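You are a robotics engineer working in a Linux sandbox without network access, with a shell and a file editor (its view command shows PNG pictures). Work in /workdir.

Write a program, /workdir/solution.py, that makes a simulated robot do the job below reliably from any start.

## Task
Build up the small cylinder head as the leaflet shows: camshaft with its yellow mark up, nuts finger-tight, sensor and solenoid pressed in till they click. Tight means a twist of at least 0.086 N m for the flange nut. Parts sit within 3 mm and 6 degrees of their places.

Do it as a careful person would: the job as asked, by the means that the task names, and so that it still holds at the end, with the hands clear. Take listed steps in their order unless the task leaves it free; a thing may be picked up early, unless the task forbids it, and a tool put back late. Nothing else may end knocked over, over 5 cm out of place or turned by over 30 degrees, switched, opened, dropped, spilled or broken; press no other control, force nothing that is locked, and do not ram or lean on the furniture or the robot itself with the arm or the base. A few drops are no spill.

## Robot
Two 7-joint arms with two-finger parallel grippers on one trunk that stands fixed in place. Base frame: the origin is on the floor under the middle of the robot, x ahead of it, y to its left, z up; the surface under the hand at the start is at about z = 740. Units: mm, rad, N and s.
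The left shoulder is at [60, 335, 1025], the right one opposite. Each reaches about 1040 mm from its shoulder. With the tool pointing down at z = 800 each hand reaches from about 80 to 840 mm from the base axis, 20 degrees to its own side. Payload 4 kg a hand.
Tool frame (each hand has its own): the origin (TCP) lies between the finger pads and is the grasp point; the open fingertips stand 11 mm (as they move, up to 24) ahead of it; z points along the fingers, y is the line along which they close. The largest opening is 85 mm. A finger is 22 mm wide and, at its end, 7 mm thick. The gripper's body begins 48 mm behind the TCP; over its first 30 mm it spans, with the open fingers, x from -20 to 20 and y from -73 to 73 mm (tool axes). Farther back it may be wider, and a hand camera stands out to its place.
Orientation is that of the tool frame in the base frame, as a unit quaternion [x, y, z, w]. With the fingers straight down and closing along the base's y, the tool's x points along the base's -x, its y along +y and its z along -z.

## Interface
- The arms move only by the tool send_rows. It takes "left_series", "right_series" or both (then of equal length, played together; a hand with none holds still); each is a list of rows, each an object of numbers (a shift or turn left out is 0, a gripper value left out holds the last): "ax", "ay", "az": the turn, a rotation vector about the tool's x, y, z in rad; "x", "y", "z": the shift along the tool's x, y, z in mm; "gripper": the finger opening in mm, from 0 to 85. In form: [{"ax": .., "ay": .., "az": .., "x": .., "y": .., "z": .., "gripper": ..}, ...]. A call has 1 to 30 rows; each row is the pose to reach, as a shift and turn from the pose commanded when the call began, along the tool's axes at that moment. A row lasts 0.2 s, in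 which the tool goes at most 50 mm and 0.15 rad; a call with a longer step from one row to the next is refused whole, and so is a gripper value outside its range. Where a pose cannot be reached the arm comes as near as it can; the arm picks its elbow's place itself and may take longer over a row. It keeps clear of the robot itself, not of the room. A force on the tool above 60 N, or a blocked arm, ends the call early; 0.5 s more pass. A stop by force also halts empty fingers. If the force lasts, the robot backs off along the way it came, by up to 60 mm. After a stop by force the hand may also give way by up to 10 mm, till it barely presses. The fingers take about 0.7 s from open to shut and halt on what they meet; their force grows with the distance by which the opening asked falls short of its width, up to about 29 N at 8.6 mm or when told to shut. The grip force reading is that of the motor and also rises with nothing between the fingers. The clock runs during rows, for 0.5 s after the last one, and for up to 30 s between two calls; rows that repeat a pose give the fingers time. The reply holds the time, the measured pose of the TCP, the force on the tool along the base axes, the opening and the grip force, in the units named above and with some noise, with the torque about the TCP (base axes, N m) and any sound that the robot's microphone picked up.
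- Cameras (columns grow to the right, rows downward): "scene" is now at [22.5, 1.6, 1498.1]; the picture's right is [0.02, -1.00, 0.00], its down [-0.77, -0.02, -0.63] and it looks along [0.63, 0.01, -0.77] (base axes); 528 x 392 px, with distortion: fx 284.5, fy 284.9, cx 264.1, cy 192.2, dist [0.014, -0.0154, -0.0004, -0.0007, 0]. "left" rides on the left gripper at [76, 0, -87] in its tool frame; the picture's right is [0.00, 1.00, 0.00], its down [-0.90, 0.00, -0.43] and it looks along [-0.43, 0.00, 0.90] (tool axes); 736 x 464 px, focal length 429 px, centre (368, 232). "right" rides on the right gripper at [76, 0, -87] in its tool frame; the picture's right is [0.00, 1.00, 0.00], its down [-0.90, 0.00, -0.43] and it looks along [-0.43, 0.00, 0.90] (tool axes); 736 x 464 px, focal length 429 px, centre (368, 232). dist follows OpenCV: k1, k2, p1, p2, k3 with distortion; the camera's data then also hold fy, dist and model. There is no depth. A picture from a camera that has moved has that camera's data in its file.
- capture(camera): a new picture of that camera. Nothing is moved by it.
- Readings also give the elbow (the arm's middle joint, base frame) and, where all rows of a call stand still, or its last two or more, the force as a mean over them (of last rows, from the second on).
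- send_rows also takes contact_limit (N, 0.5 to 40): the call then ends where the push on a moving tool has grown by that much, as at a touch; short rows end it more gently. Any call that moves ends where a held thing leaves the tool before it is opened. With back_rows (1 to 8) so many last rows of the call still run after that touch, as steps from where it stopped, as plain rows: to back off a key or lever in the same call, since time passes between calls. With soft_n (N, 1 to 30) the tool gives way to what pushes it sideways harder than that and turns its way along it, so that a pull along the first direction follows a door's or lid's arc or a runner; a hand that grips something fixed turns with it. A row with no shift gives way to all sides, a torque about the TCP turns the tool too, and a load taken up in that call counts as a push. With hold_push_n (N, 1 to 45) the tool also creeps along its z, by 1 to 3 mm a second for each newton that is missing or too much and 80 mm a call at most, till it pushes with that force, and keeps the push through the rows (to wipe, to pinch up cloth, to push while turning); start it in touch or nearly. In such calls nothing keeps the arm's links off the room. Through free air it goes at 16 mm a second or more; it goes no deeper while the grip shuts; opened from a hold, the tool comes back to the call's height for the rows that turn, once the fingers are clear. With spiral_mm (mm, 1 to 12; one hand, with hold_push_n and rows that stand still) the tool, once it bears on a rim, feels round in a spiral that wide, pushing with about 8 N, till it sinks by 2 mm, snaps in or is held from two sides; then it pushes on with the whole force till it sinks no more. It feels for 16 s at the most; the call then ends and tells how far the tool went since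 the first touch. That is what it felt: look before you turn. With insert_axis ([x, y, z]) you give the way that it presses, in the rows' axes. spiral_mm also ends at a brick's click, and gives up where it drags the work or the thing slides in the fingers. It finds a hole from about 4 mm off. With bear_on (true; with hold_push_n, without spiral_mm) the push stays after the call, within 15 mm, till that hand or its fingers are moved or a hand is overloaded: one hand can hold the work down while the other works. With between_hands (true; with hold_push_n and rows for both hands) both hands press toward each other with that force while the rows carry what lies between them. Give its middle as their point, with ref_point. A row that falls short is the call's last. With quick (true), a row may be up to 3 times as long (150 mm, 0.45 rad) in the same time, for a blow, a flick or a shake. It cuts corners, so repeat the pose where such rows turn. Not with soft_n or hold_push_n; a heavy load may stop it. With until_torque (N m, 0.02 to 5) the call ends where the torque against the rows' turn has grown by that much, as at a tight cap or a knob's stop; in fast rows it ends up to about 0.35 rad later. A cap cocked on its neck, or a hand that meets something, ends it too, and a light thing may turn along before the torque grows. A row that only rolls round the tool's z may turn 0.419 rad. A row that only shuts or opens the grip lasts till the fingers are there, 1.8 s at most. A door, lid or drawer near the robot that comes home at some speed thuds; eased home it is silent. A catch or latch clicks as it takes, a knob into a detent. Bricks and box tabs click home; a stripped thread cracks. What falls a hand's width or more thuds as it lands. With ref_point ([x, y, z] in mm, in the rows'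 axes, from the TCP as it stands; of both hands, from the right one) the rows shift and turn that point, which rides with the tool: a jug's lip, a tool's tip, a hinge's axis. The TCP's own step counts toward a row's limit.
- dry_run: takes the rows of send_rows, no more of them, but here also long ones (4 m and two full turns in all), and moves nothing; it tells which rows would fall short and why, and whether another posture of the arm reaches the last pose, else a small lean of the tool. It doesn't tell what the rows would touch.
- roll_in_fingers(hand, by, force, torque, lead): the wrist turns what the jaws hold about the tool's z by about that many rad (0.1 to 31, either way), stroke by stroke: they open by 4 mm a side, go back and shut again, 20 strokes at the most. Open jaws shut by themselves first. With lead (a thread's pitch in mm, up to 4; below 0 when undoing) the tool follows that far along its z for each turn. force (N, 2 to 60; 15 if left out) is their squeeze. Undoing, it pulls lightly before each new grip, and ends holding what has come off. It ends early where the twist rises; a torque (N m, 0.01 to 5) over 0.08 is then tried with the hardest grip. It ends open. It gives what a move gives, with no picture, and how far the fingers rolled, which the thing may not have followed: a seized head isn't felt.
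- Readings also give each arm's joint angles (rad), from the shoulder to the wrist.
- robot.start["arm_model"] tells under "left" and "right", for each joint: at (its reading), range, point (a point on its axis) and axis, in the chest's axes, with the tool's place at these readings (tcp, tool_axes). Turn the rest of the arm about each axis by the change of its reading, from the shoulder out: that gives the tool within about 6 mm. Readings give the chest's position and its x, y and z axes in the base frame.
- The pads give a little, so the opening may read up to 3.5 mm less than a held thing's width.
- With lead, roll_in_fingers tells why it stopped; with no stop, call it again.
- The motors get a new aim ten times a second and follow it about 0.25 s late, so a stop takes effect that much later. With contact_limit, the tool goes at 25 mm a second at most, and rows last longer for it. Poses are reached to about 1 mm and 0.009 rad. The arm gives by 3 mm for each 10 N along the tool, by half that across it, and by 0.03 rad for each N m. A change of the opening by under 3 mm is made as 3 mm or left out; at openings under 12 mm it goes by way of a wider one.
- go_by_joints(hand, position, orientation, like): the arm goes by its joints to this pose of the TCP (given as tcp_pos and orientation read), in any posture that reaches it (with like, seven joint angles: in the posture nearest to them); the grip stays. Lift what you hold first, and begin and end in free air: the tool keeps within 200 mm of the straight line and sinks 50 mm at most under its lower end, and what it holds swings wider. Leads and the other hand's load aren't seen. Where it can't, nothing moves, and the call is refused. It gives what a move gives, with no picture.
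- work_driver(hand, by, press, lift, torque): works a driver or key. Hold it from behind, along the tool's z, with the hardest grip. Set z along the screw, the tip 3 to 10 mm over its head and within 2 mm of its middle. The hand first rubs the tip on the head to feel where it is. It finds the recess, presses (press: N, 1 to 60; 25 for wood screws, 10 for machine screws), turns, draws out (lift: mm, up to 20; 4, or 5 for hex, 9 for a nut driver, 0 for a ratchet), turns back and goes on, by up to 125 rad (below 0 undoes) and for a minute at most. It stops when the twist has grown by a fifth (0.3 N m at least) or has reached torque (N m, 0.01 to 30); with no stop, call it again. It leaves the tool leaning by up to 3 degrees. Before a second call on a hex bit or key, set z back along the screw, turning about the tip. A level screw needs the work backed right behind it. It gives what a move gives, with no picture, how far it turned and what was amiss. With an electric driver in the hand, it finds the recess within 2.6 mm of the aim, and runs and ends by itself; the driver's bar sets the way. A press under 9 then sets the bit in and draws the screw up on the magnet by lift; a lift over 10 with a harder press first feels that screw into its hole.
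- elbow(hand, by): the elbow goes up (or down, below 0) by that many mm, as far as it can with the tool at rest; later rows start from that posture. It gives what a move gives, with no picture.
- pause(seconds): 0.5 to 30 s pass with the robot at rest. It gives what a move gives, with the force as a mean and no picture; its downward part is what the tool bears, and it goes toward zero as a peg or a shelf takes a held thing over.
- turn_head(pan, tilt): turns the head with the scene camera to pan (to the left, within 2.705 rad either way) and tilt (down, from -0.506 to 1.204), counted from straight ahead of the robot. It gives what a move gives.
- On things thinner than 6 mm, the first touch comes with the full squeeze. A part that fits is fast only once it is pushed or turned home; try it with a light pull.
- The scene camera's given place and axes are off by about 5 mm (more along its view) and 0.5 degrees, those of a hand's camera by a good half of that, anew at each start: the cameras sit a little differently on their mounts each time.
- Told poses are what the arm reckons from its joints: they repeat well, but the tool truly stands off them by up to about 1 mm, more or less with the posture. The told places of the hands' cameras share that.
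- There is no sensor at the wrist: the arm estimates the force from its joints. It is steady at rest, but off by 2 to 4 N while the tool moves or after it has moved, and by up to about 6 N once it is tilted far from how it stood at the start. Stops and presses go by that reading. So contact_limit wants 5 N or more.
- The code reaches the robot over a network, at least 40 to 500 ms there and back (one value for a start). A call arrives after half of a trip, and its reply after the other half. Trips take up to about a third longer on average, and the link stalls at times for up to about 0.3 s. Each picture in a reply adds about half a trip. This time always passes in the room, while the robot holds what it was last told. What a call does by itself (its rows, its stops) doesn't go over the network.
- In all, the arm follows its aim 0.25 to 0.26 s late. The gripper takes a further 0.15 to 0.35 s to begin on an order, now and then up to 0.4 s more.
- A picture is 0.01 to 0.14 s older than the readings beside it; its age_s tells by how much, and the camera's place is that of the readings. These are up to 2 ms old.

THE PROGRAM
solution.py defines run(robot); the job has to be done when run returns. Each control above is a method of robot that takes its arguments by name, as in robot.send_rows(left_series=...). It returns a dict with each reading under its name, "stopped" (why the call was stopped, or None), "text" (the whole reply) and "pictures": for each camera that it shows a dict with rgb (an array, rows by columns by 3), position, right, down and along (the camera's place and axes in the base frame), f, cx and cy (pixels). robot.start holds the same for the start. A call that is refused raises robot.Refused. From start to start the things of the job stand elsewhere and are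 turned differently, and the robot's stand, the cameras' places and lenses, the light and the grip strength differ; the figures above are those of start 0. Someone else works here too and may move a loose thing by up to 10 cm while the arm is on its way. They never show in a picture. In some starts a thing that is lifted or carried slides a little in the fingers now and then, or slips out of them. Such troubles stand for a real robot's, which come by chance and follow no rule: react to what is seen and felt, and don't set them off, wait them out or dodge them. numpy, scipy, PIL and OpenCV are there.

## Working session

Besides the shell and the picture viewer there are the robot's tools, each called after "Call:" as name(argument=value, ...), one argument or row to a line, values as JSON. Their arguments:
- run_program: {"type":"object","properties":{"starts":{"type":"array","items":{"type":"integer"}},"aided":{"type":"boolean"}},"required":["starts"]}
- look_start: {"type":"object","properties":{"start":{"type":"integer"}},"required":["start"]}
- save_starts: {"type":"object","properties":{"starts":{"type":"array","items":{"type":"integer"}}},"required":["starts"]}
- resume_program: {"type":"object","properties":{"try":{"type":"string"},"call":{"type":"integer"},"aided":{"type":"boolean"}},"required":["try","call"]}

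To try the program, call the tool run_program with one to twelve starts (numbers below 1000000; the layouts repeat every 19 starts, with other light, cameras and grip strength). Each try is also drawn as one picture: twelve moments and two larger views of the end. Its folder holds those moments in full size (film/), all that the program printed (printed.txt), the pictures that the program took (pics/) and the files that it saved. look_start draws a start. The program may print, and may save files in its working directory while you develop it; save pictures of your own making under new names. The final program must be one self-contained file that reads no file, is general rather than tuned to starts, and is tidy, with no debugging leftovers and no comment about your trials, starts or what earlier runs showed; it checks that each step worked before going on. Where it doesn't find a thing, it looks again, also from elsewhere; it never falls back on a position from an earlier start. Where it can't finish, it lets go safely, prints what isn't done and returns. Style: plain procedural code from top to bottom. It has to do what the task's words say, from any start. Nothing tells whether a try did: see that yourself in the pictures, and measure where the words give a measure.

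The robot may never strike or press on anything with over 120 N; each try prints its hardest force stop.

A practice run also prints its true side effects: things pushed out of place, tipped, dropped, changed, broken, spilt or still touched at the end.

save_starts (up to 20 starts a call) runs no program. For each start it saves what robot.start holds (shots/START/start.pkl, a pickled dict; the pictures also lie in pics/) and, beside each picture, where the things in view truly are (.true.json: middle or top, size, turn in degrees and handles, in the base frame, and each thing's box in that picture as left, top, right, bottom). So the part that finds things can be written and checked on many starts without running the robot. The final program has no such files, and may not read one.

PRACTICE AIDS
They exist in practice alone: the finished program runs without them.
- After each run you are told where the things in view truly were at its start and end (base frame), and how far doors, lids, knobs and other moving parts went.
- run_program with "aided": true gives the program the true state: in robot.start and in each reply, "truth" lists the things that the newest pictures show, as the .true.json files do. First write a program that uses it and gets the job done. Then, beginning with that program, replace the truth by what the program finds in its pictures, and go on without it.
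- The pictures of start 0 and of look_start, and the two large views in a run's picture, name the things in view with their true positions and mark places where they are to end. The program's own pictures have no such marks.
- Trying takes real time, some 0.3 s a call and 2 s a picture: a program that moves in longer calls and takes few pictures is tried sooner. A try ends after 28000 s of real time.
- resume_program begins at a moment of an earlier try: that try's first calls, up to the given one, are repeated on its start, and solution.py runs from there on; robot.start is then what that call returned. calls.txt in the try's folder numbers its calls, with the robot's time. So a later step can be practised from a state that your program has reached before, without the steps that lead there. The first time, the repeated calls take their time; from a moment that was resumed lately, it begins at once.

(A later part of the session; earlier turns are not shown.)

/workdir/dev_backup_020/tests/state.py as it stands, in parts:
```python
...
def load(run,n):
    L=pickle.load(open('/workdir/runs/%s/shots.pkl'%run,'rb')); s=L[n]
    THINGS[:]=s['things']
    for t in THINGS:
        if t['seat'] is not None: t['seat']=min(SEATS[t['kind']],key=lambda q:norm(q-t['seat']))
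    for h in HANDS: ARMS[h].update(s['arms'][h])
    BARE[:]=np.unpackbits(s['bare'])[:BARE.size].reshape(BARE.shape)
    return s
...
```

Call:
run_program(
  starts=[312,313,314,315,316,317,318,319,320,321,322,323],
)

```text
start 312: the program ran to its end; ended at 1863 s after 671 calls; force stops 0; side effects: none; picture: runs/021_start312/film.png
truly, at the start (base frame, mm): small cylinder head middle [628.0, 49.0, 804.0], turned 111.0 degrees; bucket tappet middle [517.0, -77.0, 752.0], turned -89.0 degrees; bucket tappet middle [735.0, -88.0, 752.0], turned 16.0 degrees; bucket tappet middle [695.0, -376.0, 752.0], turned 170.0 degrees; bucket tappet middle [628.0, -183.0, 752.0], turned -174.0 degrees; short camshaft middle [582.0, 309.0, 785.0], turned -76.0 degrees; camshaft bearing cap middle [484.0, 407.0, 750.0], turned 177.0 degrees; camshaft bearing cap middle [431.0, 124.0, 750.0], turned -53.0 degrees; flange nut middle [618.0, -128.0, 746.0], turned -158.0 degrees; flange nut middle [574.0, -149.0, 746.0], turned 102.0 degrees; flange nut middle [535.0, -161.0, 746.0], turned -147.0 degrees; flange nut middle [688.0, -258.0, 746.0], turned -34.0 degrees; cam sensor middle [843.0, -220.0, 752.0], turned -59.0 degrees; oil solenoid middle [694.0, -475.0, 752.0], turned -165.0 degrees; camshaft rest middle [585.0, 294.0, 763.0], turned -76.0 degrees; sensor stand middle [762.0, -239.0, 755.0], turned -76.0 degrees
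truly, at the end (base frame, mm): small cylinder head middle [628.0, 49.0, 804.0], turned 111.0 degrees; bucket tappet middle [605.0, 71.0, 810.0], turned -100.0 degrees; bucket tappet middle [586.0, 119.0, 810.0], turned 52.0 degrees; bucket tappet middle [626.0, 17.0, 810.0], turned -170.0 degrees; short camshaft middle [620.0, 30.0, 839.0], turned 111.0 degrees; camshaft bearing cap middle [634.0, -7.0, 849.0], turned 111.0 degrees; camshaft bearing cap middle [595.0, 96.0, 849.0], turned -69.0 degrees; flange nut middle [612.0, -16.0, 865.0], turned -153.0 degrees; flange nut middle [657.0, 1.0, 865.0], turned -50.0 degrees; cam sensor middle [637.0, 147.0, 829.0], turned 99.0 degrees; oil solenoid middle [670.0, 60.0, 835.0], turned 167.0 degrees
The cylinder head is built up.

start 313: the program ran to its end; ended at 2437 s after 789 calls; force stops 0; side effects: none; picture: runs/021_start313/film.png
truly, at the start (base frame, mm): small cylinder head middle [502.0, 241.0, 804.0], turned 99.0 degrees; bucket tappet middle [534.0, 4.0, 752.0], turned -175.0 degrees; bucket tappet middle [810.0, -8.0, 752.0], turned 71.0 degrees; bucket tappet middle [787.0, -256.0, 752.0], turned -2.0 degrees; bucket tappet middle [681.0, -222.0, 752.0], turned -133.0 degrees; short camshaft middle [647.0, 341.0, 785.0], turned -90.0 degrees; camshaft bearing cap middle [698.0, 195.0, 750.0], turned 129.0 degrees; camshaft bearing cap middle [454.0, 400.0, 750.0], turned -74.0 degrees; flange nut middle [650.0, 132.0, 746.0], turned 68.0 degrees; flange nut middle [606.0, 23.0, 746.0], turned 155.0 degrees; flange nut middle [554.0, -91.0, 746.0], turned 79.0 degrees; flange nut middle [493.0, -95.0, 746.0], turned -157.0 degrees; cam sensor middle [544.0, -223.0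, 752.0], turned 122.0 degrees; oil solenoid middle [574.0, -135.0, 752.0], turned 105.0 degrees; camshaft rest middle [647.0, 326.0, 763.0], turned -90.0 degrees
truly, at the end (base frame, mm): small cylinder head middle [502.0, 241.0, 804.0], turned 99.0 degrees; bucket tappet middle [494.0, 210.0, 810.0], turned 95.0 degrees; bucket tappet middle [484.0, 267.0, 810.0], turned 49.0 degrees; bucket tappet middle [475.0, 319.0, 810.0], turned -15.0 degrees; bucket tappet middle [502.0, 159.0, 810.0], turned -125.0 degrees; short camshaft middle [491.0, 224.0, 839.0], turned 99.0 degrees; camshaft bearing cap middle [497.0, 184.0, 849.0], turned 99.0 degrees; camshaft bearing cap middle [480.0, 293.0, 849.0], turned -80.0 degrees; flange nut middle [521.0, 188.0, 865.0], turned 58.0 degrees; flange nut middle [474.0, 180.0, 865.0], turned 147.0 degrees; flange nut middle [503.0, 297.0, 865.0], turned 74.0 degrees; flange nut middle [456.0, 289.0, 865.0], turned -168.0 degrees; cam sensor middle [530.0, 335.0, 829.0], turned 58.0 degrees; oil solenoid middle [546.0, 243.0, 835.0], turned -17.0 degrees
A tappet has slipped out of the fingers.
A solenoid has slipped out of the fingers.
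The cylinder head is built up.

start 314: the program ran to its end; ended at 1874 s after 642 calls; force stops 0; side effects: none; picture: runs/021_start314/film.png
truly, at the start (base frame, mm): small cylinder head middle [556.0, 127.0, 804.0], turned 177.0 degrees; bucket tappet middle [544.0, -166.0, 752.0], turned 127.0 degrees; bucket tappet middle [791.0, -140.0, 752.0], turned 169.0 degrees; bucket tappet middle [702.0, -126.0, 752.0], turned -9.0 degrees; bucket tappet middle [453.0, -86.0, 752.0], turned 150.0 degrees; short camshaft middle [605.0, 454.0, 785.0], turned -82.0 degrees; camshaft bearing cap middle [561.0, 255.0, 750.0], turned 90.0 degrees; camshaft bearing cap middle [467.0, 376.0, 750.0], turned -175.0 degrees; flange nut middle [553.0, -258.0, 746.0], turned 47.0 degrees; flange nut middle [504.0, 1.0, 746.0], turned 129.0 degrees; flange nut middle [374.0, -200.0, 746.0], turned 52.0 degrees; flange nut middle [357.0, -97.0, 746.0], turned -171.0 degrees; cam sensor middle [418.0, -277.0, 752.0], turned -160.0 degrees; oil solenoid middle [573.0, -91.0, 752.0], turned -148.0 degrees; camshaft rest middle [608.0, 439.0, 763.0], turned -82.0 degrees; sensor stand middle [618.0, -156.0, 755.0], turned -90.0 degrees
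truly, at the end (base frame, mm): small cylinder head middle [556.0, 127.0, 804.0], turned 177.0 degrees; bucket tappet middle [527.0, 115.0, 810.0], turned 110.0 degrees; bucket tappet middle [475.0, 117.0, 810.0], turned -71.0 degrees; short camshaft middle [571.0, 112.0, 839.0], turned 177.0 degrees; camshaft bearing cap middle [501.0, 116.0, 849.0], turned 177.0 degrees; camshaft bearing cap middle [611.0, 110.0, 849.0], turned 177.0 degrees; flange nut middle [500.0, 92.0, 865.0], turned 31.0 degrees; flange nut middle [612.0, 135.0, 865.0], turned 123.0 degrees; flange nut middle [502.0, 140.0, 865.0], turned 47.0 degrees; flange nut middle [610.0, 87.0, 865.0], turned -178.0 degrees; cam sensor middle [471.0, 174.0, 829.0], turned 18.0 degrees; oil solenoid middle [563.0, 170.0, 835.0], turned 69.0 degrees; camshaft rest middle [606.0, 439.0, 763.0], turned -81.0 degrees
The cylinder head is built up.

start 315: the program ran to its end; ended at 1783 s after 604 calls; force stops 0; side effects: none; picture: runs/021_start315/film.png
truly, at the start (base frame, mm): small cylinder head middle [495.0, -17.0, 804.0], turned -80.0 degrees; bucket tappet middle [353.0, 184.0, 752.0], turned 160.0 degrees; bucket tappet middle [536.0, -350.0, 752.0], turned -90.0 degrees; bucket tappet middle [625.0, -262.0, 752.0], turned 31.0 degrees; bucket tappet middle [464.0, -407.0, 752.0], turned -46.0 degrees; short camshaft middle [405.0, 339.0, 785.0], turned -119.0 degrees; camshaft bearing cap middle [356.0, 51.0, 750.0], turned 29.0 degrees; camshaft bearing cap middle [586.0, 157.0, 750.0], turned 96.0 degrees; flange nut middle [487.0, -306.0, 746.0], turned 155.0 degrees; flange nut middle [405.0, -337.0, 746.0], turned 47.0 degrees; flange nut middle [431.0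, -266.0, 746.0], turned -147.0 degrees; flange nut middle [586.0, -422.0, 746.0], turned 77.0 degrees; cam sensor middle [304.0, -100.0, 752.0], turned 110.0 degrees; oil solenoid middle [511.0, -514.0, 752.0], turned -24.0 degrees; camshaft rest middle [398.0, 326.0, 763.0], turned -119.0 degrees; sensor stand middle [560.0, -243.0, 755.0], turned -86.0 degrees
truly, at the end (base frame, mm): small cylinder head middle [496.0, -17.0, 804.0], turned -80.0 degrees; bucket tappet middle [496.0, 65.0, 810.0], turned 141.0 degrees; bucket tappet middle [515.0, -43.0, 810.0], turned -95.0 degrees; short camshaft middle [507.0, 0.0, 839.0], turned -80.0 degrees; camshaft bearing cap middle [500.0, 39.0, 849.0], turned 100.0 degrees; camshaft bearing cap middle [520.0, -69.0, 849.0], turned 100.0 degrees; flange nut middle [524.0, 44.0, 865.0], turned 29.0 degrees; flange nut middle [477.0, 35.0, 865.0], turned -151.0 degrees; cam sensor middle [469.0, -111.0, 829.0], turned -144.0 degrees; oil solenoid middle [453.0, -20.0, 835.0], turned -135.0 degrees; camshaft rest middle [398.0, 326.0, 763.0], turned -118.0 degrees
The cylinder head is built up.

start 316: the program ran to its end; ended at 1927 s after 673 calls; force stops 0; side effects: none; picture: runs/021_start316/film.png
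truly, at the start (base frame, mm): small cylinder head middle [613.0, 90.0, 804.0], turned 80.0 degrees; bucket tappet middle [481.0, -166.0, 752.0], turned -120.0 degrees; bucket tappet middle [364.0, -88.0, 752.0], turned 116.0 degrees; bucket tappet middle [595.0, -300.0, 752.0], turned -115.0 degrees; bucket tappet middle [449.0, -83.0, 752.0], turned -11.0 degrees; short camshaft middle [721.0, 417.0, 785.0], turned -103.0 degrees; camshaft bearing cap middle [685.0, 255.0, 750.0], turned -106.0 degrees; camshaft bearing cap middle [537.0, 406.0, 750.0], turned 13.0 degrees; flange nut middle [648.0, -80.0, 746.0], turned 92.0 degrees; flange nut middle [527.0, 171.0, 746.0], turned 170.0 degrees; flange nut middle [420.0, -182.0, 746.0], turned 109.0 degrees; flange nut middle [332.0, -241.0, 746.0], turned -3.0 degrees; cam sensor middle [399.0, 17.0, 752.0], turned 124.0 degrees; oil solenoid middle [490.0, 114.0, 752.0], turned 53.0 degrees; sensor stand middle [577.0, -156.0, 755.0], turned -104.0 degrees
truly, at the end (base frame, mm): small cylinder head middle [613.0, 90.0, 804.0], turned 80.0 degrees; bucket tappet middle [594.0, 64.0, 810.0], turned -146.0 degrees; bucket tappet middle [585.0, 13.0, 810.0], turned 180.0 degrees; bucket tappet middle [605.0, 121.0, 810.0], turned -81.0 degrees; short camshaft middle [597.0, 78.0, 839.0], turned 80.0 degrees; camshaft bearing cap middle [590.0, 38.0, 849.0], turned -100.0 degrees; camshaft bearing cap middle [609.0, 147.0, 849.0], turned 80.0 degrees; flange nut middle [633.0, 142.0, 865.0], turned 83.0 degrees; flange nut middle [586.0, 151.0, 865.0], turned 158.0 degrees; flange nut middle [566.0, 43.0, 865.0], turned 98.0 degrees; flange nut middle [613.0, 34.0, 865.0], turned -7.0 degrees; cam sensor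 middle [671.0, 169.0, 829.0], turned 54.0 degrees; oil solenoid middle [655.0, 77.0, 835.0], turned 98.0 degrees
The cylinder head is built up.

start 317: the program ran to its end; ended at 1928 s after 622 calls; force stops 0; side effects: none; picture: runs/021_start317/film.png
truly, at the start (base frame, mm): small cylinder head middle [604.0, -36.0, 804.0], turned -76.0 degrees; bucket tappet middle [785.0, -331.0, 752.0], turned -142.0 degrees; bucket tappet middle [478.0, -343.0, 752.0], turned -26.0 degrees; bucket tappet middle [561.0, -205.0, 752.0], turned -178.0 degrees; bucket tappet middle [496.0, -154.0, 752.0], turned -136.0 degrees; short camshaft middle [504.0, 231.0, 785.0], turned -86.0 degrees; camshaft bearing cap middle [597.0, 186.0, 750.0], turned 121.0 degrees; camshaft bearing cap middle [409.0, -18.0, 750.0], turned -86.0 degrees; flange nut middle [450.0, -271.0, 746.0], turned -13.0 degrees; flange nut middle [476.0, -59.0, 746.0], turned -8.0 degrees; flange nut middle [616.0, -426.0, 746.0], turned -87.0 degrees; flange nut middle [532.0, -482.0, 746.0], turned -154.0 degrees; cam sensor middle [421.0, -207.0, 752.0], turned -83.0 degrees; oil solenoid middle [604.0, -295.0, 758.0], turned 42.0 degrees; camshaft rest middle [505.0, 216.0, 763.0], turned -86.0 degrees; sensor stand middle [622.0, -300.0, 755.0], turned -101.0 degrees
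truly, at the end (base frame, mm): small cylinder head middle [605.0, -36.0, 804.0], turned -76.0 degrees; bucket tappet middle [600.0, 46.0, 810.0], turned 142.0 degrees; bucket tappet middle [625.0, -61.0, 810.0], turned -119.0 degrees; short camshaft middle [615.0, -19.0, 839.0], turned -76.0 degrees; camshaft bearing cap middle [632.0, -87.0, 849.0], turned -76.0 degrees; camshaft bearing cap middle [606.0, 20.0, 849.0], turned -76.0 degrees; cam sensor middle [584.0, -132.0, 829.0], turned -156.0 degrees; oil solenoid middle [562.0, -41.0, 835.0], turned 137.0 degrees
The cylinder head is built up.

start 318: the program ran to its end; ended at 2260 s after 736 calls; force stops 0; side effects: none; picture: runs/021_start318/film.png
truly, at the start (base frame, mm): small cylinder head middle [607.0, 158.0, 804.0], turned -135.0 degrees; bucket tappet middle [689.0, 10.0, 752.0], turned 120.0 degrees; bucket tappet middle [622.0, -53.0, 752.0], turned 57.0 degrees; bucket tappet middle [619.0, -316.0, 752.0], turned 135.0 degrees; bucket tappet middle [733.0, -191.0, 752.0], turned -116.0 degrees; short camshaft middle [694.0, 450.0, 785.0], turned -94.0 degrees; camshaft bearing cap middle [462.0, 385.0, 750.0], turned -151.0 degrees; camshaft bearing cap middle [507.0, 308.0, 750.0], turned 95.0 degrees; flange nut middle [708.0, -313.0, 746.0], turned 122.0 degrees; flange nut middle [551.0, -307.0, 746.0], turned -4.0 degrees; flange nut middle [888.0, -213.0, 746.0], turned -165.0 degrees; flange nut middle [689.0, -69.0, 746.0], turned 116.0 degrees; cam sensor middle [762.0, -43.0, 753.0], turned 61.0 degrees; oil solenoid middle [787.0, 135.0, 752.0], turned 12.0 degrees; camshaft rest middle [693.0, 435.0, 763.0], turned -94.0 degrees
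truly, at the end (base frame, mm): small cylinder head middle [608.0, 158.0, 804.0], turned -135.0 degrees; bucket tappet middle [638.0, 169.0, 810.0], turned 105.0 degrees; bucket tappet middle [561.0, 91.0, 810.0], turned -148.0 degrees; bucket tappet middle [597.0, 128.0, 810.0], turned -26.0 degrees; short camshaft middle [629.0, 159.0, 839.0], turned -135.0 degrees; camshaft bearing cap middle [657.0, 187.0, 849.0], turned -135.0 degrees; camshaft bearing cap middle [579.0, 110.0, 849.0], turned 45.0 degrees; flange nut middle [596.0, 92.0, 865.0], turned 113.0 degrees; flange nut middle [562.0, 126.0, 865.0], turned -11.0 degrees; flange nut middle [640.0, 204.0, 865.0], turned -156.0 degrees; flange nut middle [674.0, 170.0, 865.0], turned 94.0 degrees; cam sensor middle [515.0, 126.0, 829.0], turned 153.0 degrees; oil solenoid middle [581.0, 192.0, 835.0], turned 125.0 degrees
The cylinder head is built up.

start 319: the program ran to its end; ended at 2174 s after 717 calls; force stops 0; side effects: none; picture: runs/021_start319/film.png
truly, at the start (base frame, mm): small cylinder head middle [474.0, 125.0, 804.0], turned 85.0 degrees; bucket tappet middle [330.0, -106.0, 752.0], turned -52.0 degrees; bucket tappet middle [367.0, 144.0, 752.0], turned -94.0 degrees; bucket tappet middle [349.0, -306.0, 752.0], turned 124.0 degrees; bucket tappet middle [460.0, -171.0, 752.0], turned 84.0 degrees; short camshaft middle [409.0, 417.0, 785.0], turned -106.0 degrees; camshaft bearing cap middle [284.0, 337.0, 750.0], turned 25.0 degrees; camshaft bearing cap middle [662.0, 344.0, 750.0], turned -176.0 degrees; flange nut middle [471.0, -261.0, 746.0], turned 72.0 degrees; flange nut middle [443.0, -113.0, 746.0], turned 21.0 degrees; flange nut middle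 [584.0, -313.0, 746.0], turned -154.0 degrees; flange nut middle [581.0, -157.0, 746.0], turned -127.0 degrees; cam sensor middle [389.0, -34.0, 752.0], turned 103.0 degrees; oil solenoid middle [584.0, -37.0, 752.0], turned 12.0 degrees; sensor stand middle [520.0, -174.0, 755.0], turned -91.0 degrees; camshaft rest middle [405.0, 403.0, 763.0], turned -106.0 degrees
truly, at the end (base frame, mm): small cylinder head middle [474.0, 125.0, 804.0], turned 85.0 degrees; bucket tappet middle [453.0, 46.0, 810.0], turned -25.0 degrees; bucket tappet middle [458.0, 97.0, 810.0], turned 139.0 degrees; short camshaft middle [459.0, 111.0, 839.0], turned 85.0 degrees; camshaft bearing cap middle [465.0, 181.0, 849.0], turned 85.0 degrees; camshaft bearing cap middle [456.0, 71.0, 849.0], turned 85.0 degrees; flange nut middle [432.0, 74.0, 865.0], turned 14.0 degrees; flange nut middle [479.0, 69.0, 865.0], turned -150.0 degrees; cam sensor middle [525.0, 209.0, 829.0], turned 68.0 degrees; oil solenoid middle [517.0, 116.0, 835.0], turned 59.0 degrees; camshaft rest middle [404.0, 403.0, 763.0], turned -106.0 degrees
A tappet has slipped out of the fingers.
A tappet has slipped out of the fingers.
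The cylinder head is built up.

start 320: the program ran to its end; ended at 1847 s after 646 calls; force stops 0; side effects: none; picture: runs/021_start320/film.png
truly, at the start (base frame, mm): small cylinder head middle [533.0, -32.0, 804.0], turned -78.0 degrees; bucket tappet middle [419.0, -12.0, 752.0], turned -177.0 degrees; bucket tappet middle [727.0, -297.0, 752.0], turned -84.0 degrees; bucket tappet middle [541.0, -315.0, 752.0], turned 43.0 degrees; bucket tappet middle [446.0, -362.0, 752.0], turned -140.0 degrees; short camshaft middle [449.0, 294.0, 785.0], turned -90.0 degrees; camshaft bearing cap middle [676.0, 354.0, 750.0], turned 136.0 degrees; camshaft bearing cap middle [595.0, 159.0, 750.0], turned -142.0 degrees; flange nut middle [714.0, -206.0, 746.0], turned 97.0 degrees; flange nut middle [435.0, -317.0, 746.0], turned -144.0 degrees; flange nut middle [664.0, -100.0, 746.0], turned -9.0 degrees; flange nut middle [695.0, -422.0, 746.0], turned 97.0 degrees; cam sensor middle [530.0, -224.0, 752.0], turned -10.0 degrees; oil solenoid middle [481.0, -234.0, 752.0], turned 111.0 degrees; camshaft rest middle [449.0, 279.0, 763.0], turned -90.0 degrees; sensor stand middle [648.0, -284.0, 755.0], turned -83.0 degrees
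truly, at the end (base frame, mm): small cylinder head middle [533.0, -32.0, 804.0], turned -78.0 degrees; bucket tappet middle [530.0, 50.0, 810.0], turned -89.0 degrees; bucket tappet middle [540.0, -1.0, 810.0], turned 40.0 degrees; bucket tappet middle [552.0, -58.0, 810.0], turned -81.0 degrees; short camshaft middle [543.0, -14.0, 839.0], turned -78.0 degrees; camshaft bearing cap middle [536.0, 24.0, 849.0], turned 102.0 degrees; camshaft bearing cap middle [558.0, -83.0, 849.0], turned 102.0 degrees; flange nut middle [581.0, -78.0, 865.0], turned 93.0 degrees; flange nut middle [512.0, 20.0, 865.0], turned -149.0 degrees; flange nut middle [534.0, -88.0, 865.0], turned -14.0 degrees; flange nut middle [559.0, 30.0, 865.0], turned 75.0 degrees; cam sensor middle [509.0, -127.0, 829.0], turned -172.0 degrees; oil solenoid middle [490.0, -36.0, 835.0], turned 151.0 degrees; camshaft rest middle [449.0, 279.0, 763.0], turned -90.0 degrees
The cylinder head is built up.

start 321: the program ran to its end; ended at 2294 s after 737 calls; force stops 0; side effects: none; picture: runs/021_start321/film.png
truly, at the start (base frame, mm): small cylinder head middle [545.0, 65.0, 804.0], turned -92.0 degrees; bucket tappet middle [649.0, 0.0, 752.0], turned 74.0 degrees; bucket tappet middle [392.0, 130.0, 752.0], turned -75.0 degrees; bucket tappet middle [358.0, -251.0, 752.0], turned -141.0 degrees; bucket tappet middle [566.0, -436.0, 752.0], turned -23.0 degrees; short camshaft middle [619.0, 376.0, 785.0], turned -93.0 degrees; camshaft bearing cap middle [498.0, 248.0, 750.0], turned 7.0 degrees; camshaft bearing cap middle [548.0, 449.0, 750.0], turned -173.0 degrees; flange nut middle [431.0, 19.0, 746.0], turned -84.0 degrees; flange nut middle [504.0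, -97.0, 746.0], turned 130.0 degrees; flange nut middle [637.0, -46.0, 746.0], turned 111.0 degrees; flange nut middle [358.0, -202.0, 746.0], turned -49.0 degrees; cam sensor middle [598.0, -188.0, 758.0], turned -92.0 degrees; oil solenoid middle [483.0, -261.0, 752.0], turned -78.0 degrees; sensor stand middle [611.0, -185.0, 755.0], turned -98.0 degrees; camshaft rest middle [619.0, 361.0, 763.0], turned -93.0 degrees
truly, at the end (base frame, mm): small cylinder head middle [546.0, 66.0, 804.0], turned -92.0 degrees; bucket tappet middle [563.0, 146.0, 810.0], turned -17.0 degrees; bucket tappet middle [561.0, 94.0, 810.0], turned -32.0 degrees; bucket tappet middle [557.0, -16.0, 810.0], turned -84.0 degrees; bucket tappet middle [558.0, 36.0, 810.0], turned 20.0 degrees; short camshaft middle [560.0, 80.0, 839.0], turned -92.0 degrees; camshaft bearing cap middle [557.0, 9.0, 849.0], turned 88.0 degrees; camshaft bearing cap middle [562.0, 120.0, 849.0], turned 87.0 degrees; flange nut middle [537.0, 121.0, 865.0], turned -72.0 degrees; flange nut middle [534.0, 11.0, 865.0], turned 122.0 degrees; flange nut middle [585.0, 119.0, 865.0], turned 91.0 degrees; flange nut middle [582.0, 9.0, 865.0], turned -57.0 degrees; cam sensor middle [499.0, -21.0, 829.0], turned -141.0 degrees; oil solenoid middle [503.0, 72.0, 835.0], turned 153.0 degrees; camshaft rest middle [618.0, 361.0, 763.0], turned -93.0 degrees
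The cylinder head is built up.

start 322: the program ran to its end; ended at 2283 s after 741 calls; force stops 0; side effects: none; picture: runs/021_start322/film.png
truly, at the start (base frame, mm): small cylinder head middle [566.0, 85.0, 804.0], turned 77.0 degrees; bucket tappet middle [563.0, -155.0, 752.0], turned -150.0 degrees; bucket tappet middle [503.0, -178.0, 752.0], turned 71.0 degrees; bucket tappet middle [505.0, -377.0, 752.0], turned 129.0 degrees; bucket tappet middle [673.0, -324.0, 752.0], turned -147.0 degrees; short camshaft middle [614.0, 381.0, 785.0], turned -82.0 degrees; camshaft bearing cap middle [489.0, 327.0, 750.0], turned -94.0 degrees; camshaft bearing cap middle [501.0, 465.0, 750.0], turned 34.0 degrees; flange nut middle [619.0, -96.0, 746.0], turned 32.0 degrees; flange nut middle [636.0, -132.0, 746.0], turned -69.0 degrees; flange nut middle [525.0, -88.0, 746.0], turned 124.0 degrees; flange nut middle [836.0, -284.0, 746.0], turned -51.0 degrees; cam sensor middle [709.0, 161.0, 752.0], turned -74.0 degrees; oil solenoid middle [527.0, -290.0, 752.0], turned -6.0 degrees; camshaft rest middle [616.0, 366.0, 763.0], turned -82.0 degrees
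truly, at the end (base frame, mm): small cylinder head middle [566.0, 85.0, 804.0], turned 77.0 degrees; bucket tappet middle [559.0, 116.0, 810.0], turned 122.0 degrees; bucket tappet middle [533.0, 9.0, 810.0], turned 28.0 degrees; bucket tappet middle [570.0, 167.0, 810.0], turned 19.0 degrees; bucket tappet middle [545.0, 60.0, 810.0], turned -17.0 degrees; short camshaft middle [549.0, 74.0, 839.0], turned 77.0 degrees; camshaft bearing cap middle [539.0, 34.0, 849.0], turned -104.0 degrees; camshaft bearing cap middle [564.0, 141.0, 849.0], turned 77.0 degrees; flange nut middle [563.0, 29.0, 865.0], turned 21.0 degrees; flange nut middle [516.0, 40.0, 865.0], turned -84.0 degrees; flange nut middle [588.0, 136.0, 865.0], turned 111.0 degrees; flange nut middle [541.0, 147.0, 865.0], turned -10.0 degrees; cam sensor middle [628.0, 161.0, 829.0], turned 65.0 degrees; oil solenoid middle [606.0, 70.0, 835.0], turned -138.0 degrees; camshaft rest middle [615.0, 366.0, 763.0], turned -82.0 degrees
The cylinder head is built up.

start 323: the program ran to its end; ended at 2115 s after 773 calls; force stops 0; side effects: none; picture: runs/021_start323/film.png
truly, at the start (base frame, mm): small cylinder head middle [582.0, 38.0, 804.0], turned 1.0 degrees; bucket tappet middle [604.0, -207.0, 752.0], turned -79.0 degrees; bucket tappet middle [508.0, -107.0, 752.0], turned -90.0 degrees; bucket tappet middle [559.0, -481.0, 752.0], turned -10.0 degrees; bucket tappet middle [449.0, -309.0, 752.0], turned -23.0 degrees; short camshaft middle [730.0, 272.0, 785.0], turned -99.0 degrees; camshaft bearing cap middle [609.0, 449.0, 750.0], turned 16.0 degrees; camshaft bearing cap middle [598.0, 325.0, 750.0], turned 151.0 degrees; flange nut middle [744.0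, -150.0, 746.0], turned -52.0 degrees; flange nut middle [524.0, -268.0, 746.0], turned -171.0 degrees; flange nut middle [559.0, -178.0, 746.0], turned -172.0 degrees; flange nut middle [436.0, -177.0, 746.0], turned 21.0 degrees; cam sensor middle [813.0, -236.0, 752.0], turned 34.0 degrees; oil solenoid middle [572.0, -103.0, 752.0], turned -152.0 degrees; camshaft rest middle [728.0, 257.0, 763.0], turned -99.0 degrees; sensor stand middle [660.0, -241.0, 755.0], turned -99.0 degrees
truly, at the end (base frame, mm): small cylinder head middle [582.0, 38.0, 804.0], turned 1.0 degrees; bucket tappet middle [611.0, 52.0, 810.0], turned -138.0 degrees; short camshaft middle [568.0, 51.0, 839.0], turned 1.0 degrees; camshaft bearing cap middle [527.0, 51.0, 849.0], turned 1.0 degrees; camshaft bearing cap middle [638.0, 53.0, 849.0], turned -179.0 degrees; flange nut middle [637.0, 76.0, 865.0], turned -73.0 degrees; flange nut middle [527.0, 75.0, 865.0], turned 168.0 degrees; flange nut middle [638.0, 28.0, 865.0], turned -176.0 degrees; flange nut middle [528.0, 27.0, 865.0], turned 6.0 degrees; cam sensor middle [671.0, -4.0, 829.0], turned -130.0 degrees; oil solenoid middle [578.0, -5.0, 835.0], turned -93.0 degrees
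A tappet has slipped out of the fingers.
A tappet has slipped out of the fingers.
The cylinder head is built up.
```

```bash
cd /workdir/dev; cat sheet.py; python3 sheet.py 021 1; cp /tmp/a.png /tmp/a1.png; python3 sheet.py 021 2; cp /tmp/a.png /tmp/a2.png; ls ../runs/021_start317 ../runs/021_start317/film
```

```text
import sys,glob
from PIL import Image,ImageDraw
R=sorted(glob.glob('/workdir/runs/%s_*'%sys.argv[1])); k=int(sys.argv[2]) if len(sys.argv)>2 else 1
W=Image.new('RGB',(3*552,348*((len(R)+2)//3)))
for i,r in enumerate(R):
    F=sorted(glob.glob(r+'/pics/*.png'),key=lambda f:int(f.split('/')[-1].split('_')[0]))
    m=Image.open(F[-k]).convert('RGB').resize((552,348),Image.LANCZOS); ImageDraw.Draw(m).text((4,4),r.split('start')[1],fill='yellow'); W.paste(m,(552*(i%3),348*(i//3)))
W.save('/tmp/a.png')
../runs/021_start317:
calls.txt
film
film.png
pics
printed.txt
solution.py

../runs/021_start317/film:
00_0s.png
01_64s.png
02_106s.png
03_167s.png
04_245s.png
05_389s.png
06_539s.png
07_856s.png
08_1056s.png
09_1327s.png
10_1623s.png
11_1928s.png
```

View /tmp/a1.png

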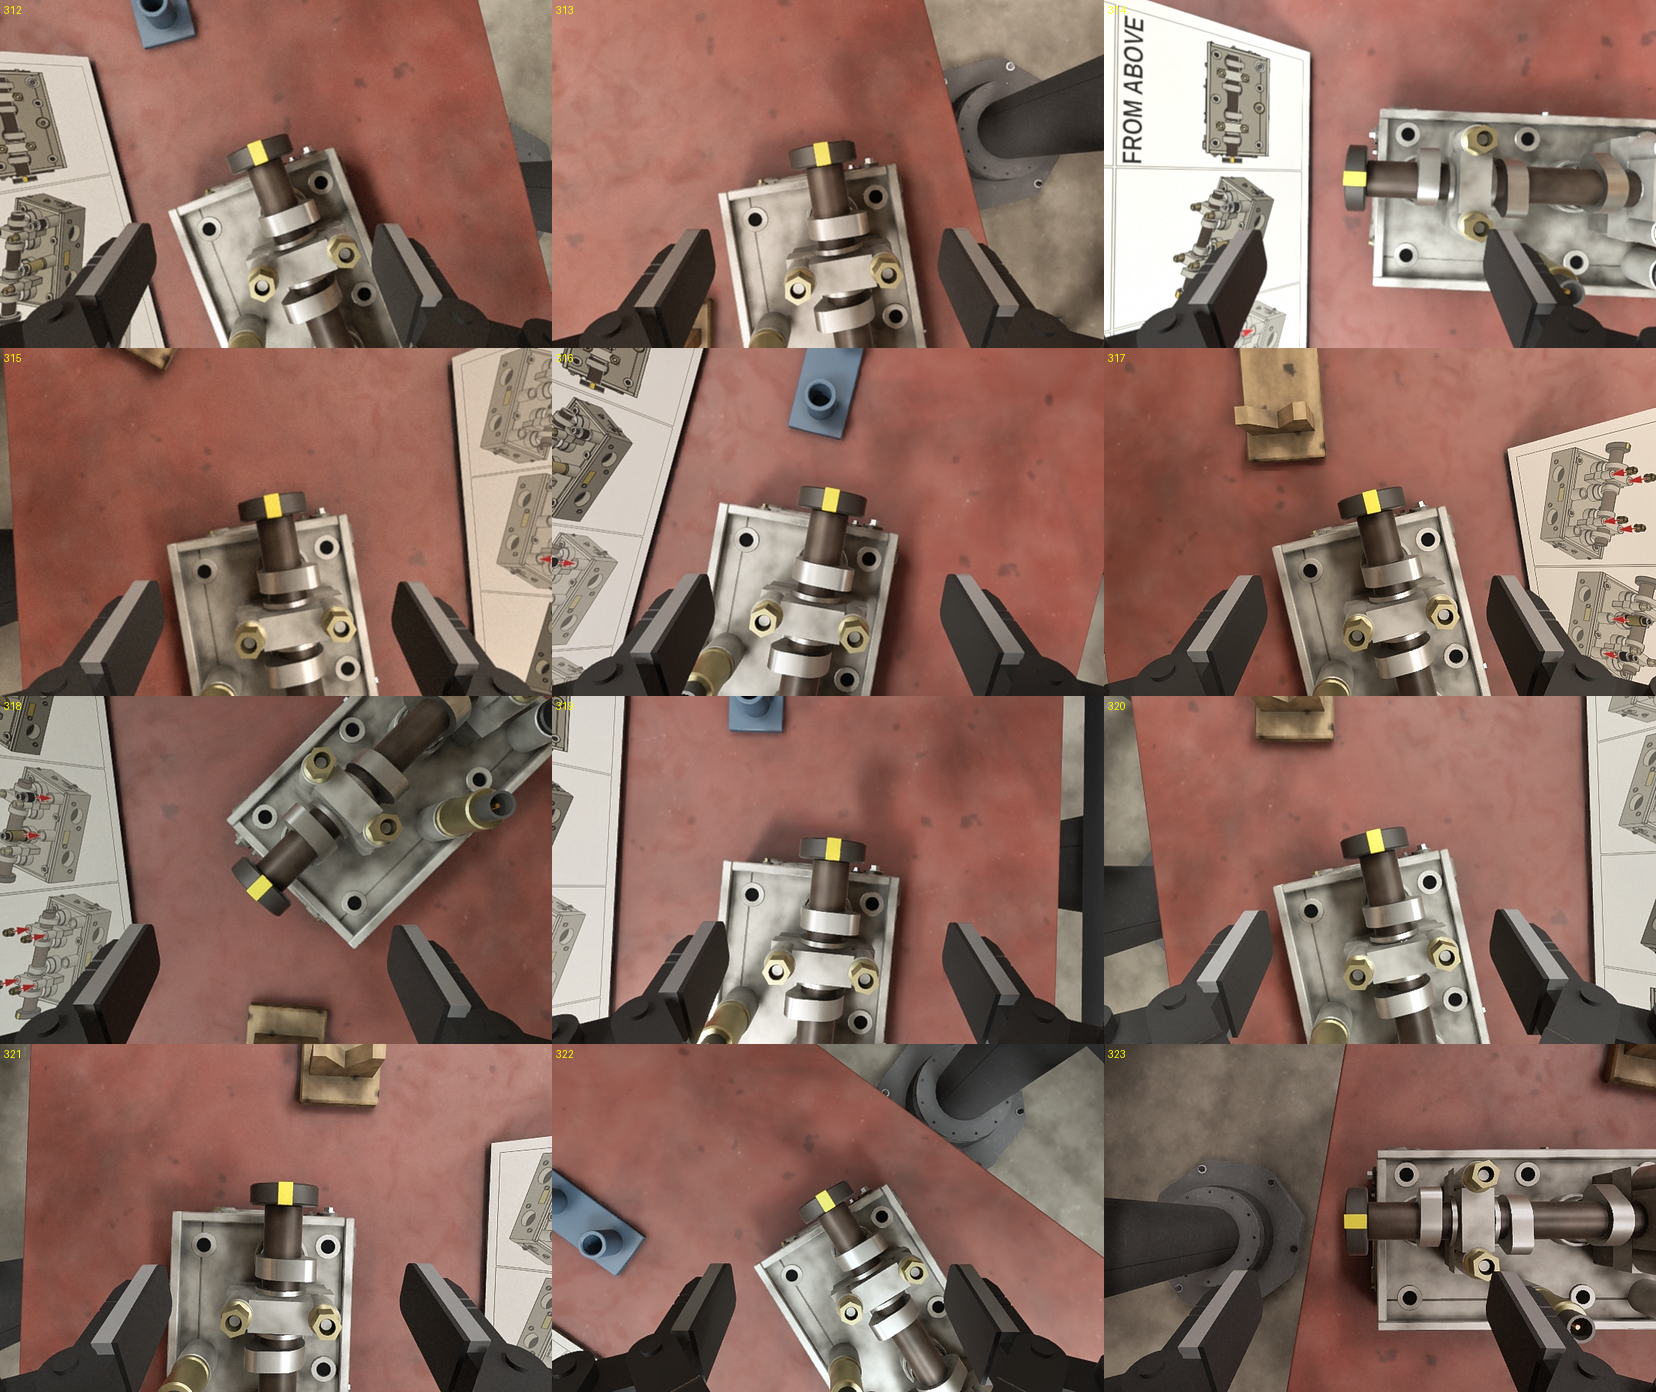

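View /workdir/runs/021_start317/film.png

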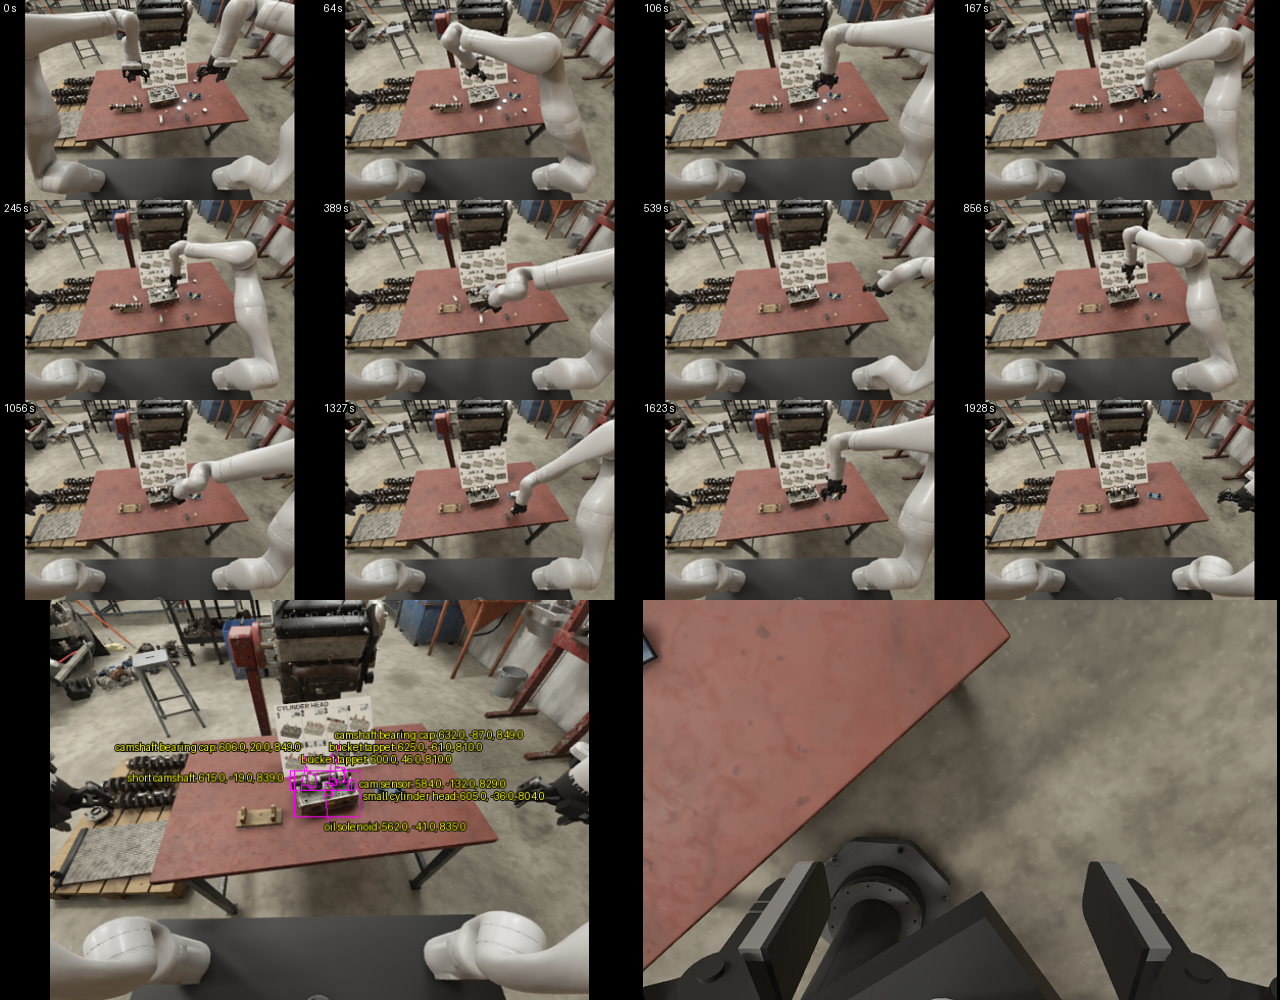

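View /tmp/a2.png

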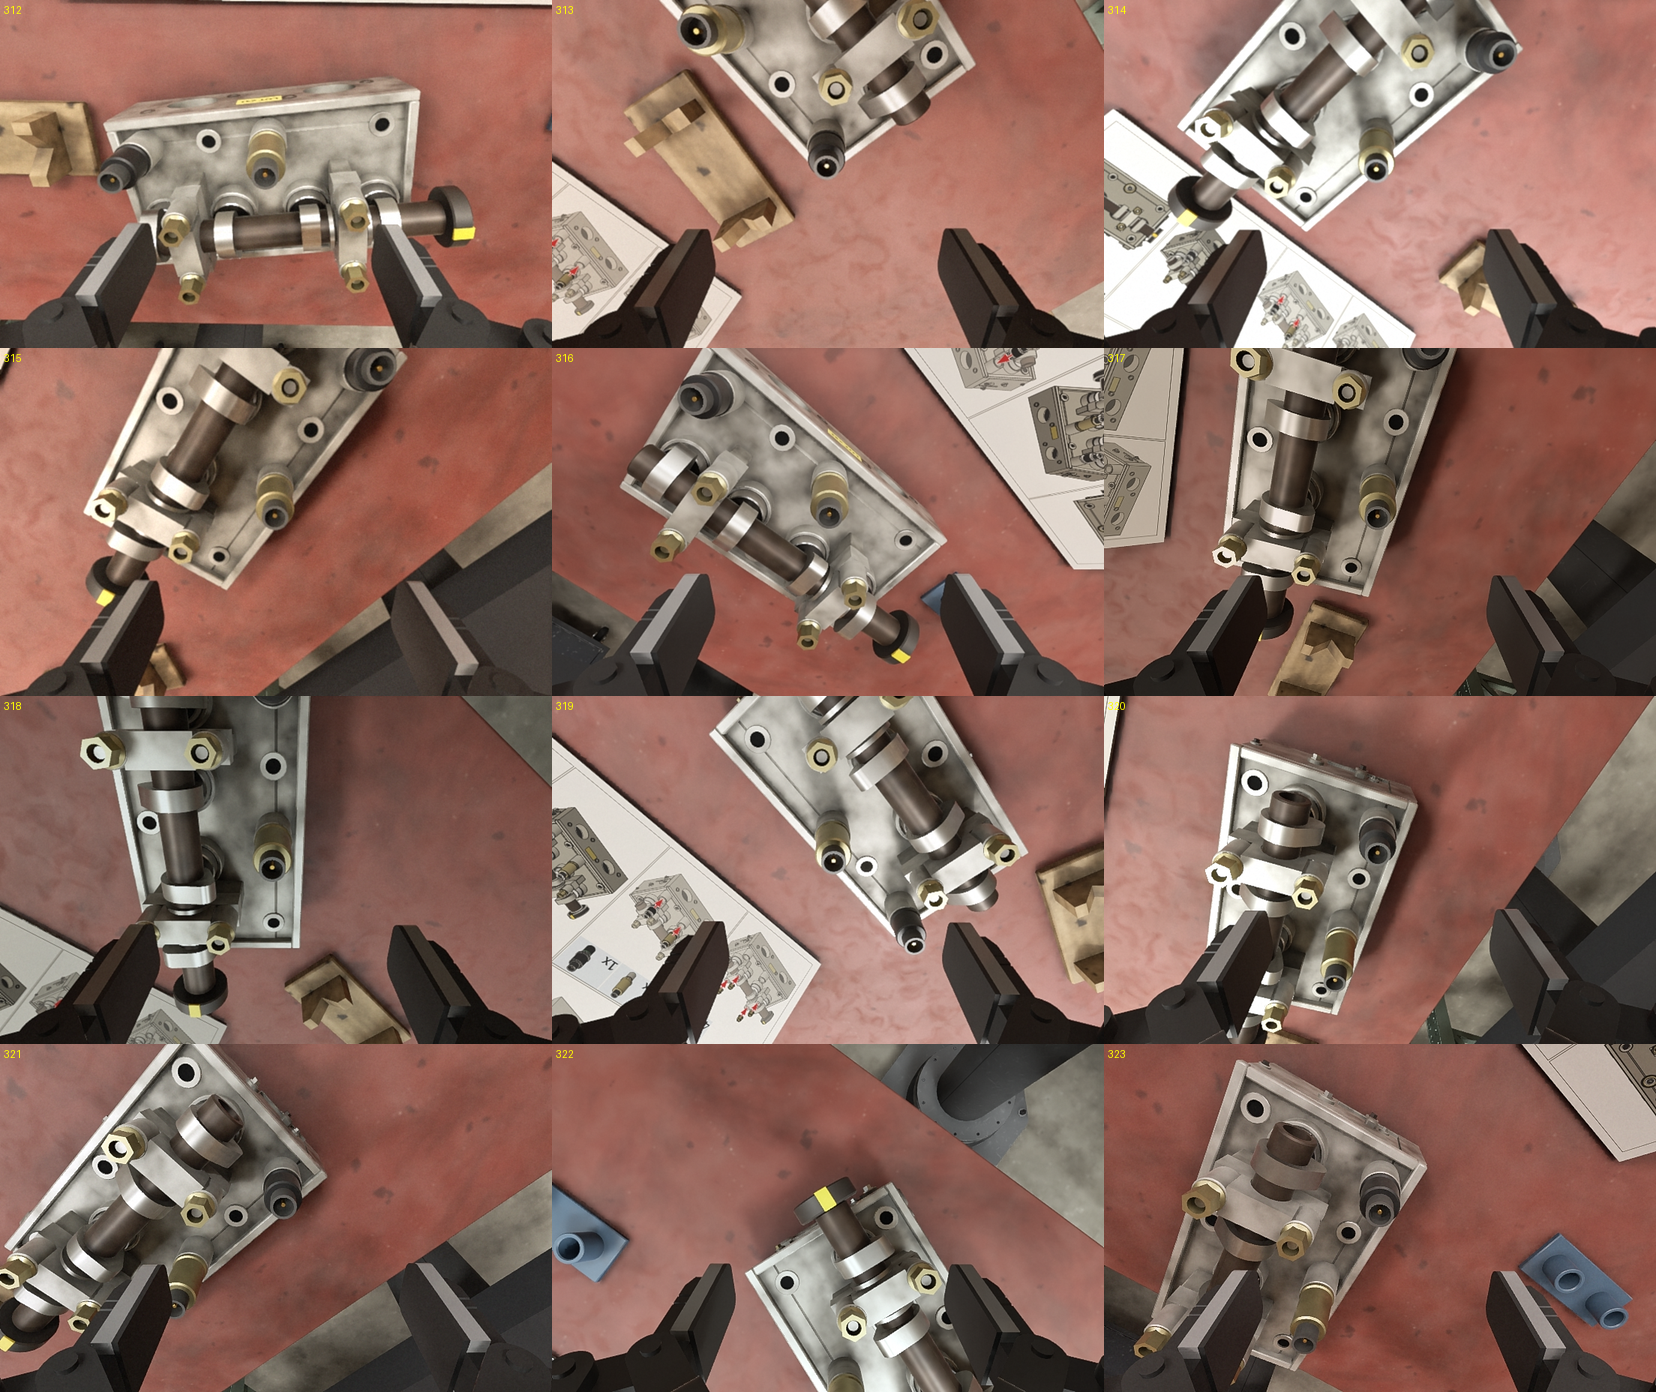

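```bash
cd /workdir/dev; cat > sheet2.py <<'P'
# last close picture of the head before the hand first goes to the camshaft
import sys,glob,json,numpy as np
from PIL import Image,ImageDraw
H={312:(628,49,582,309),313:(502,241,647,341),314:(556,127,605,454),315:(495,-17,405,339),316:(613,90,721,417),317:(604,-36,504,231),318:(607,158,694,450),319:(474,125,409,417),320:(533,-32,449,294),321:(545,65,619,376),322:(566,85,614,381),323:(582,38,730,272)}
R=sorted(glob.glob('/workdir/runs/021_*')); W=Image.new('RGB',(3*552,348*4))
for i,r in enumerate(R):
    h=H[int(r.split('start')[1])]; last=None
    F=sorted(glob.glob(r+'/pics/*.png'),key=lambda f:int(f.split('/')[-1].split('_')[0]))
    for f in F[3:]:
        j=json.load(open(f[:-3]+'json')); p,a,d=(np.array(j[k]) for k in('position','along','down'))
        z=0.9033*a-0.4289*d; x=-0.4289*a-0.9033*d; tcp=p-76*x+87*z; aim=tcp+85*z
        if tcp[2]<900 and np.linalg.norm(aim[:2]-h[2:])<35: break
        if tcp[2]<935 and np.linalg.norm(aim[:2]-h[:2])<95: last=f
    m=Image.open(last).convert('RGB').resize((552,348),Image.LANCZOS); ImageDraw.Draw(m).text((4,4),r.split('start')[1],fill='yellow'); W.paste(m,(552*(i%3),348*(i//3)))
W.save('/tmp/a3.png')
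P
python3 sheet2.py
```

```text
(no output)
```

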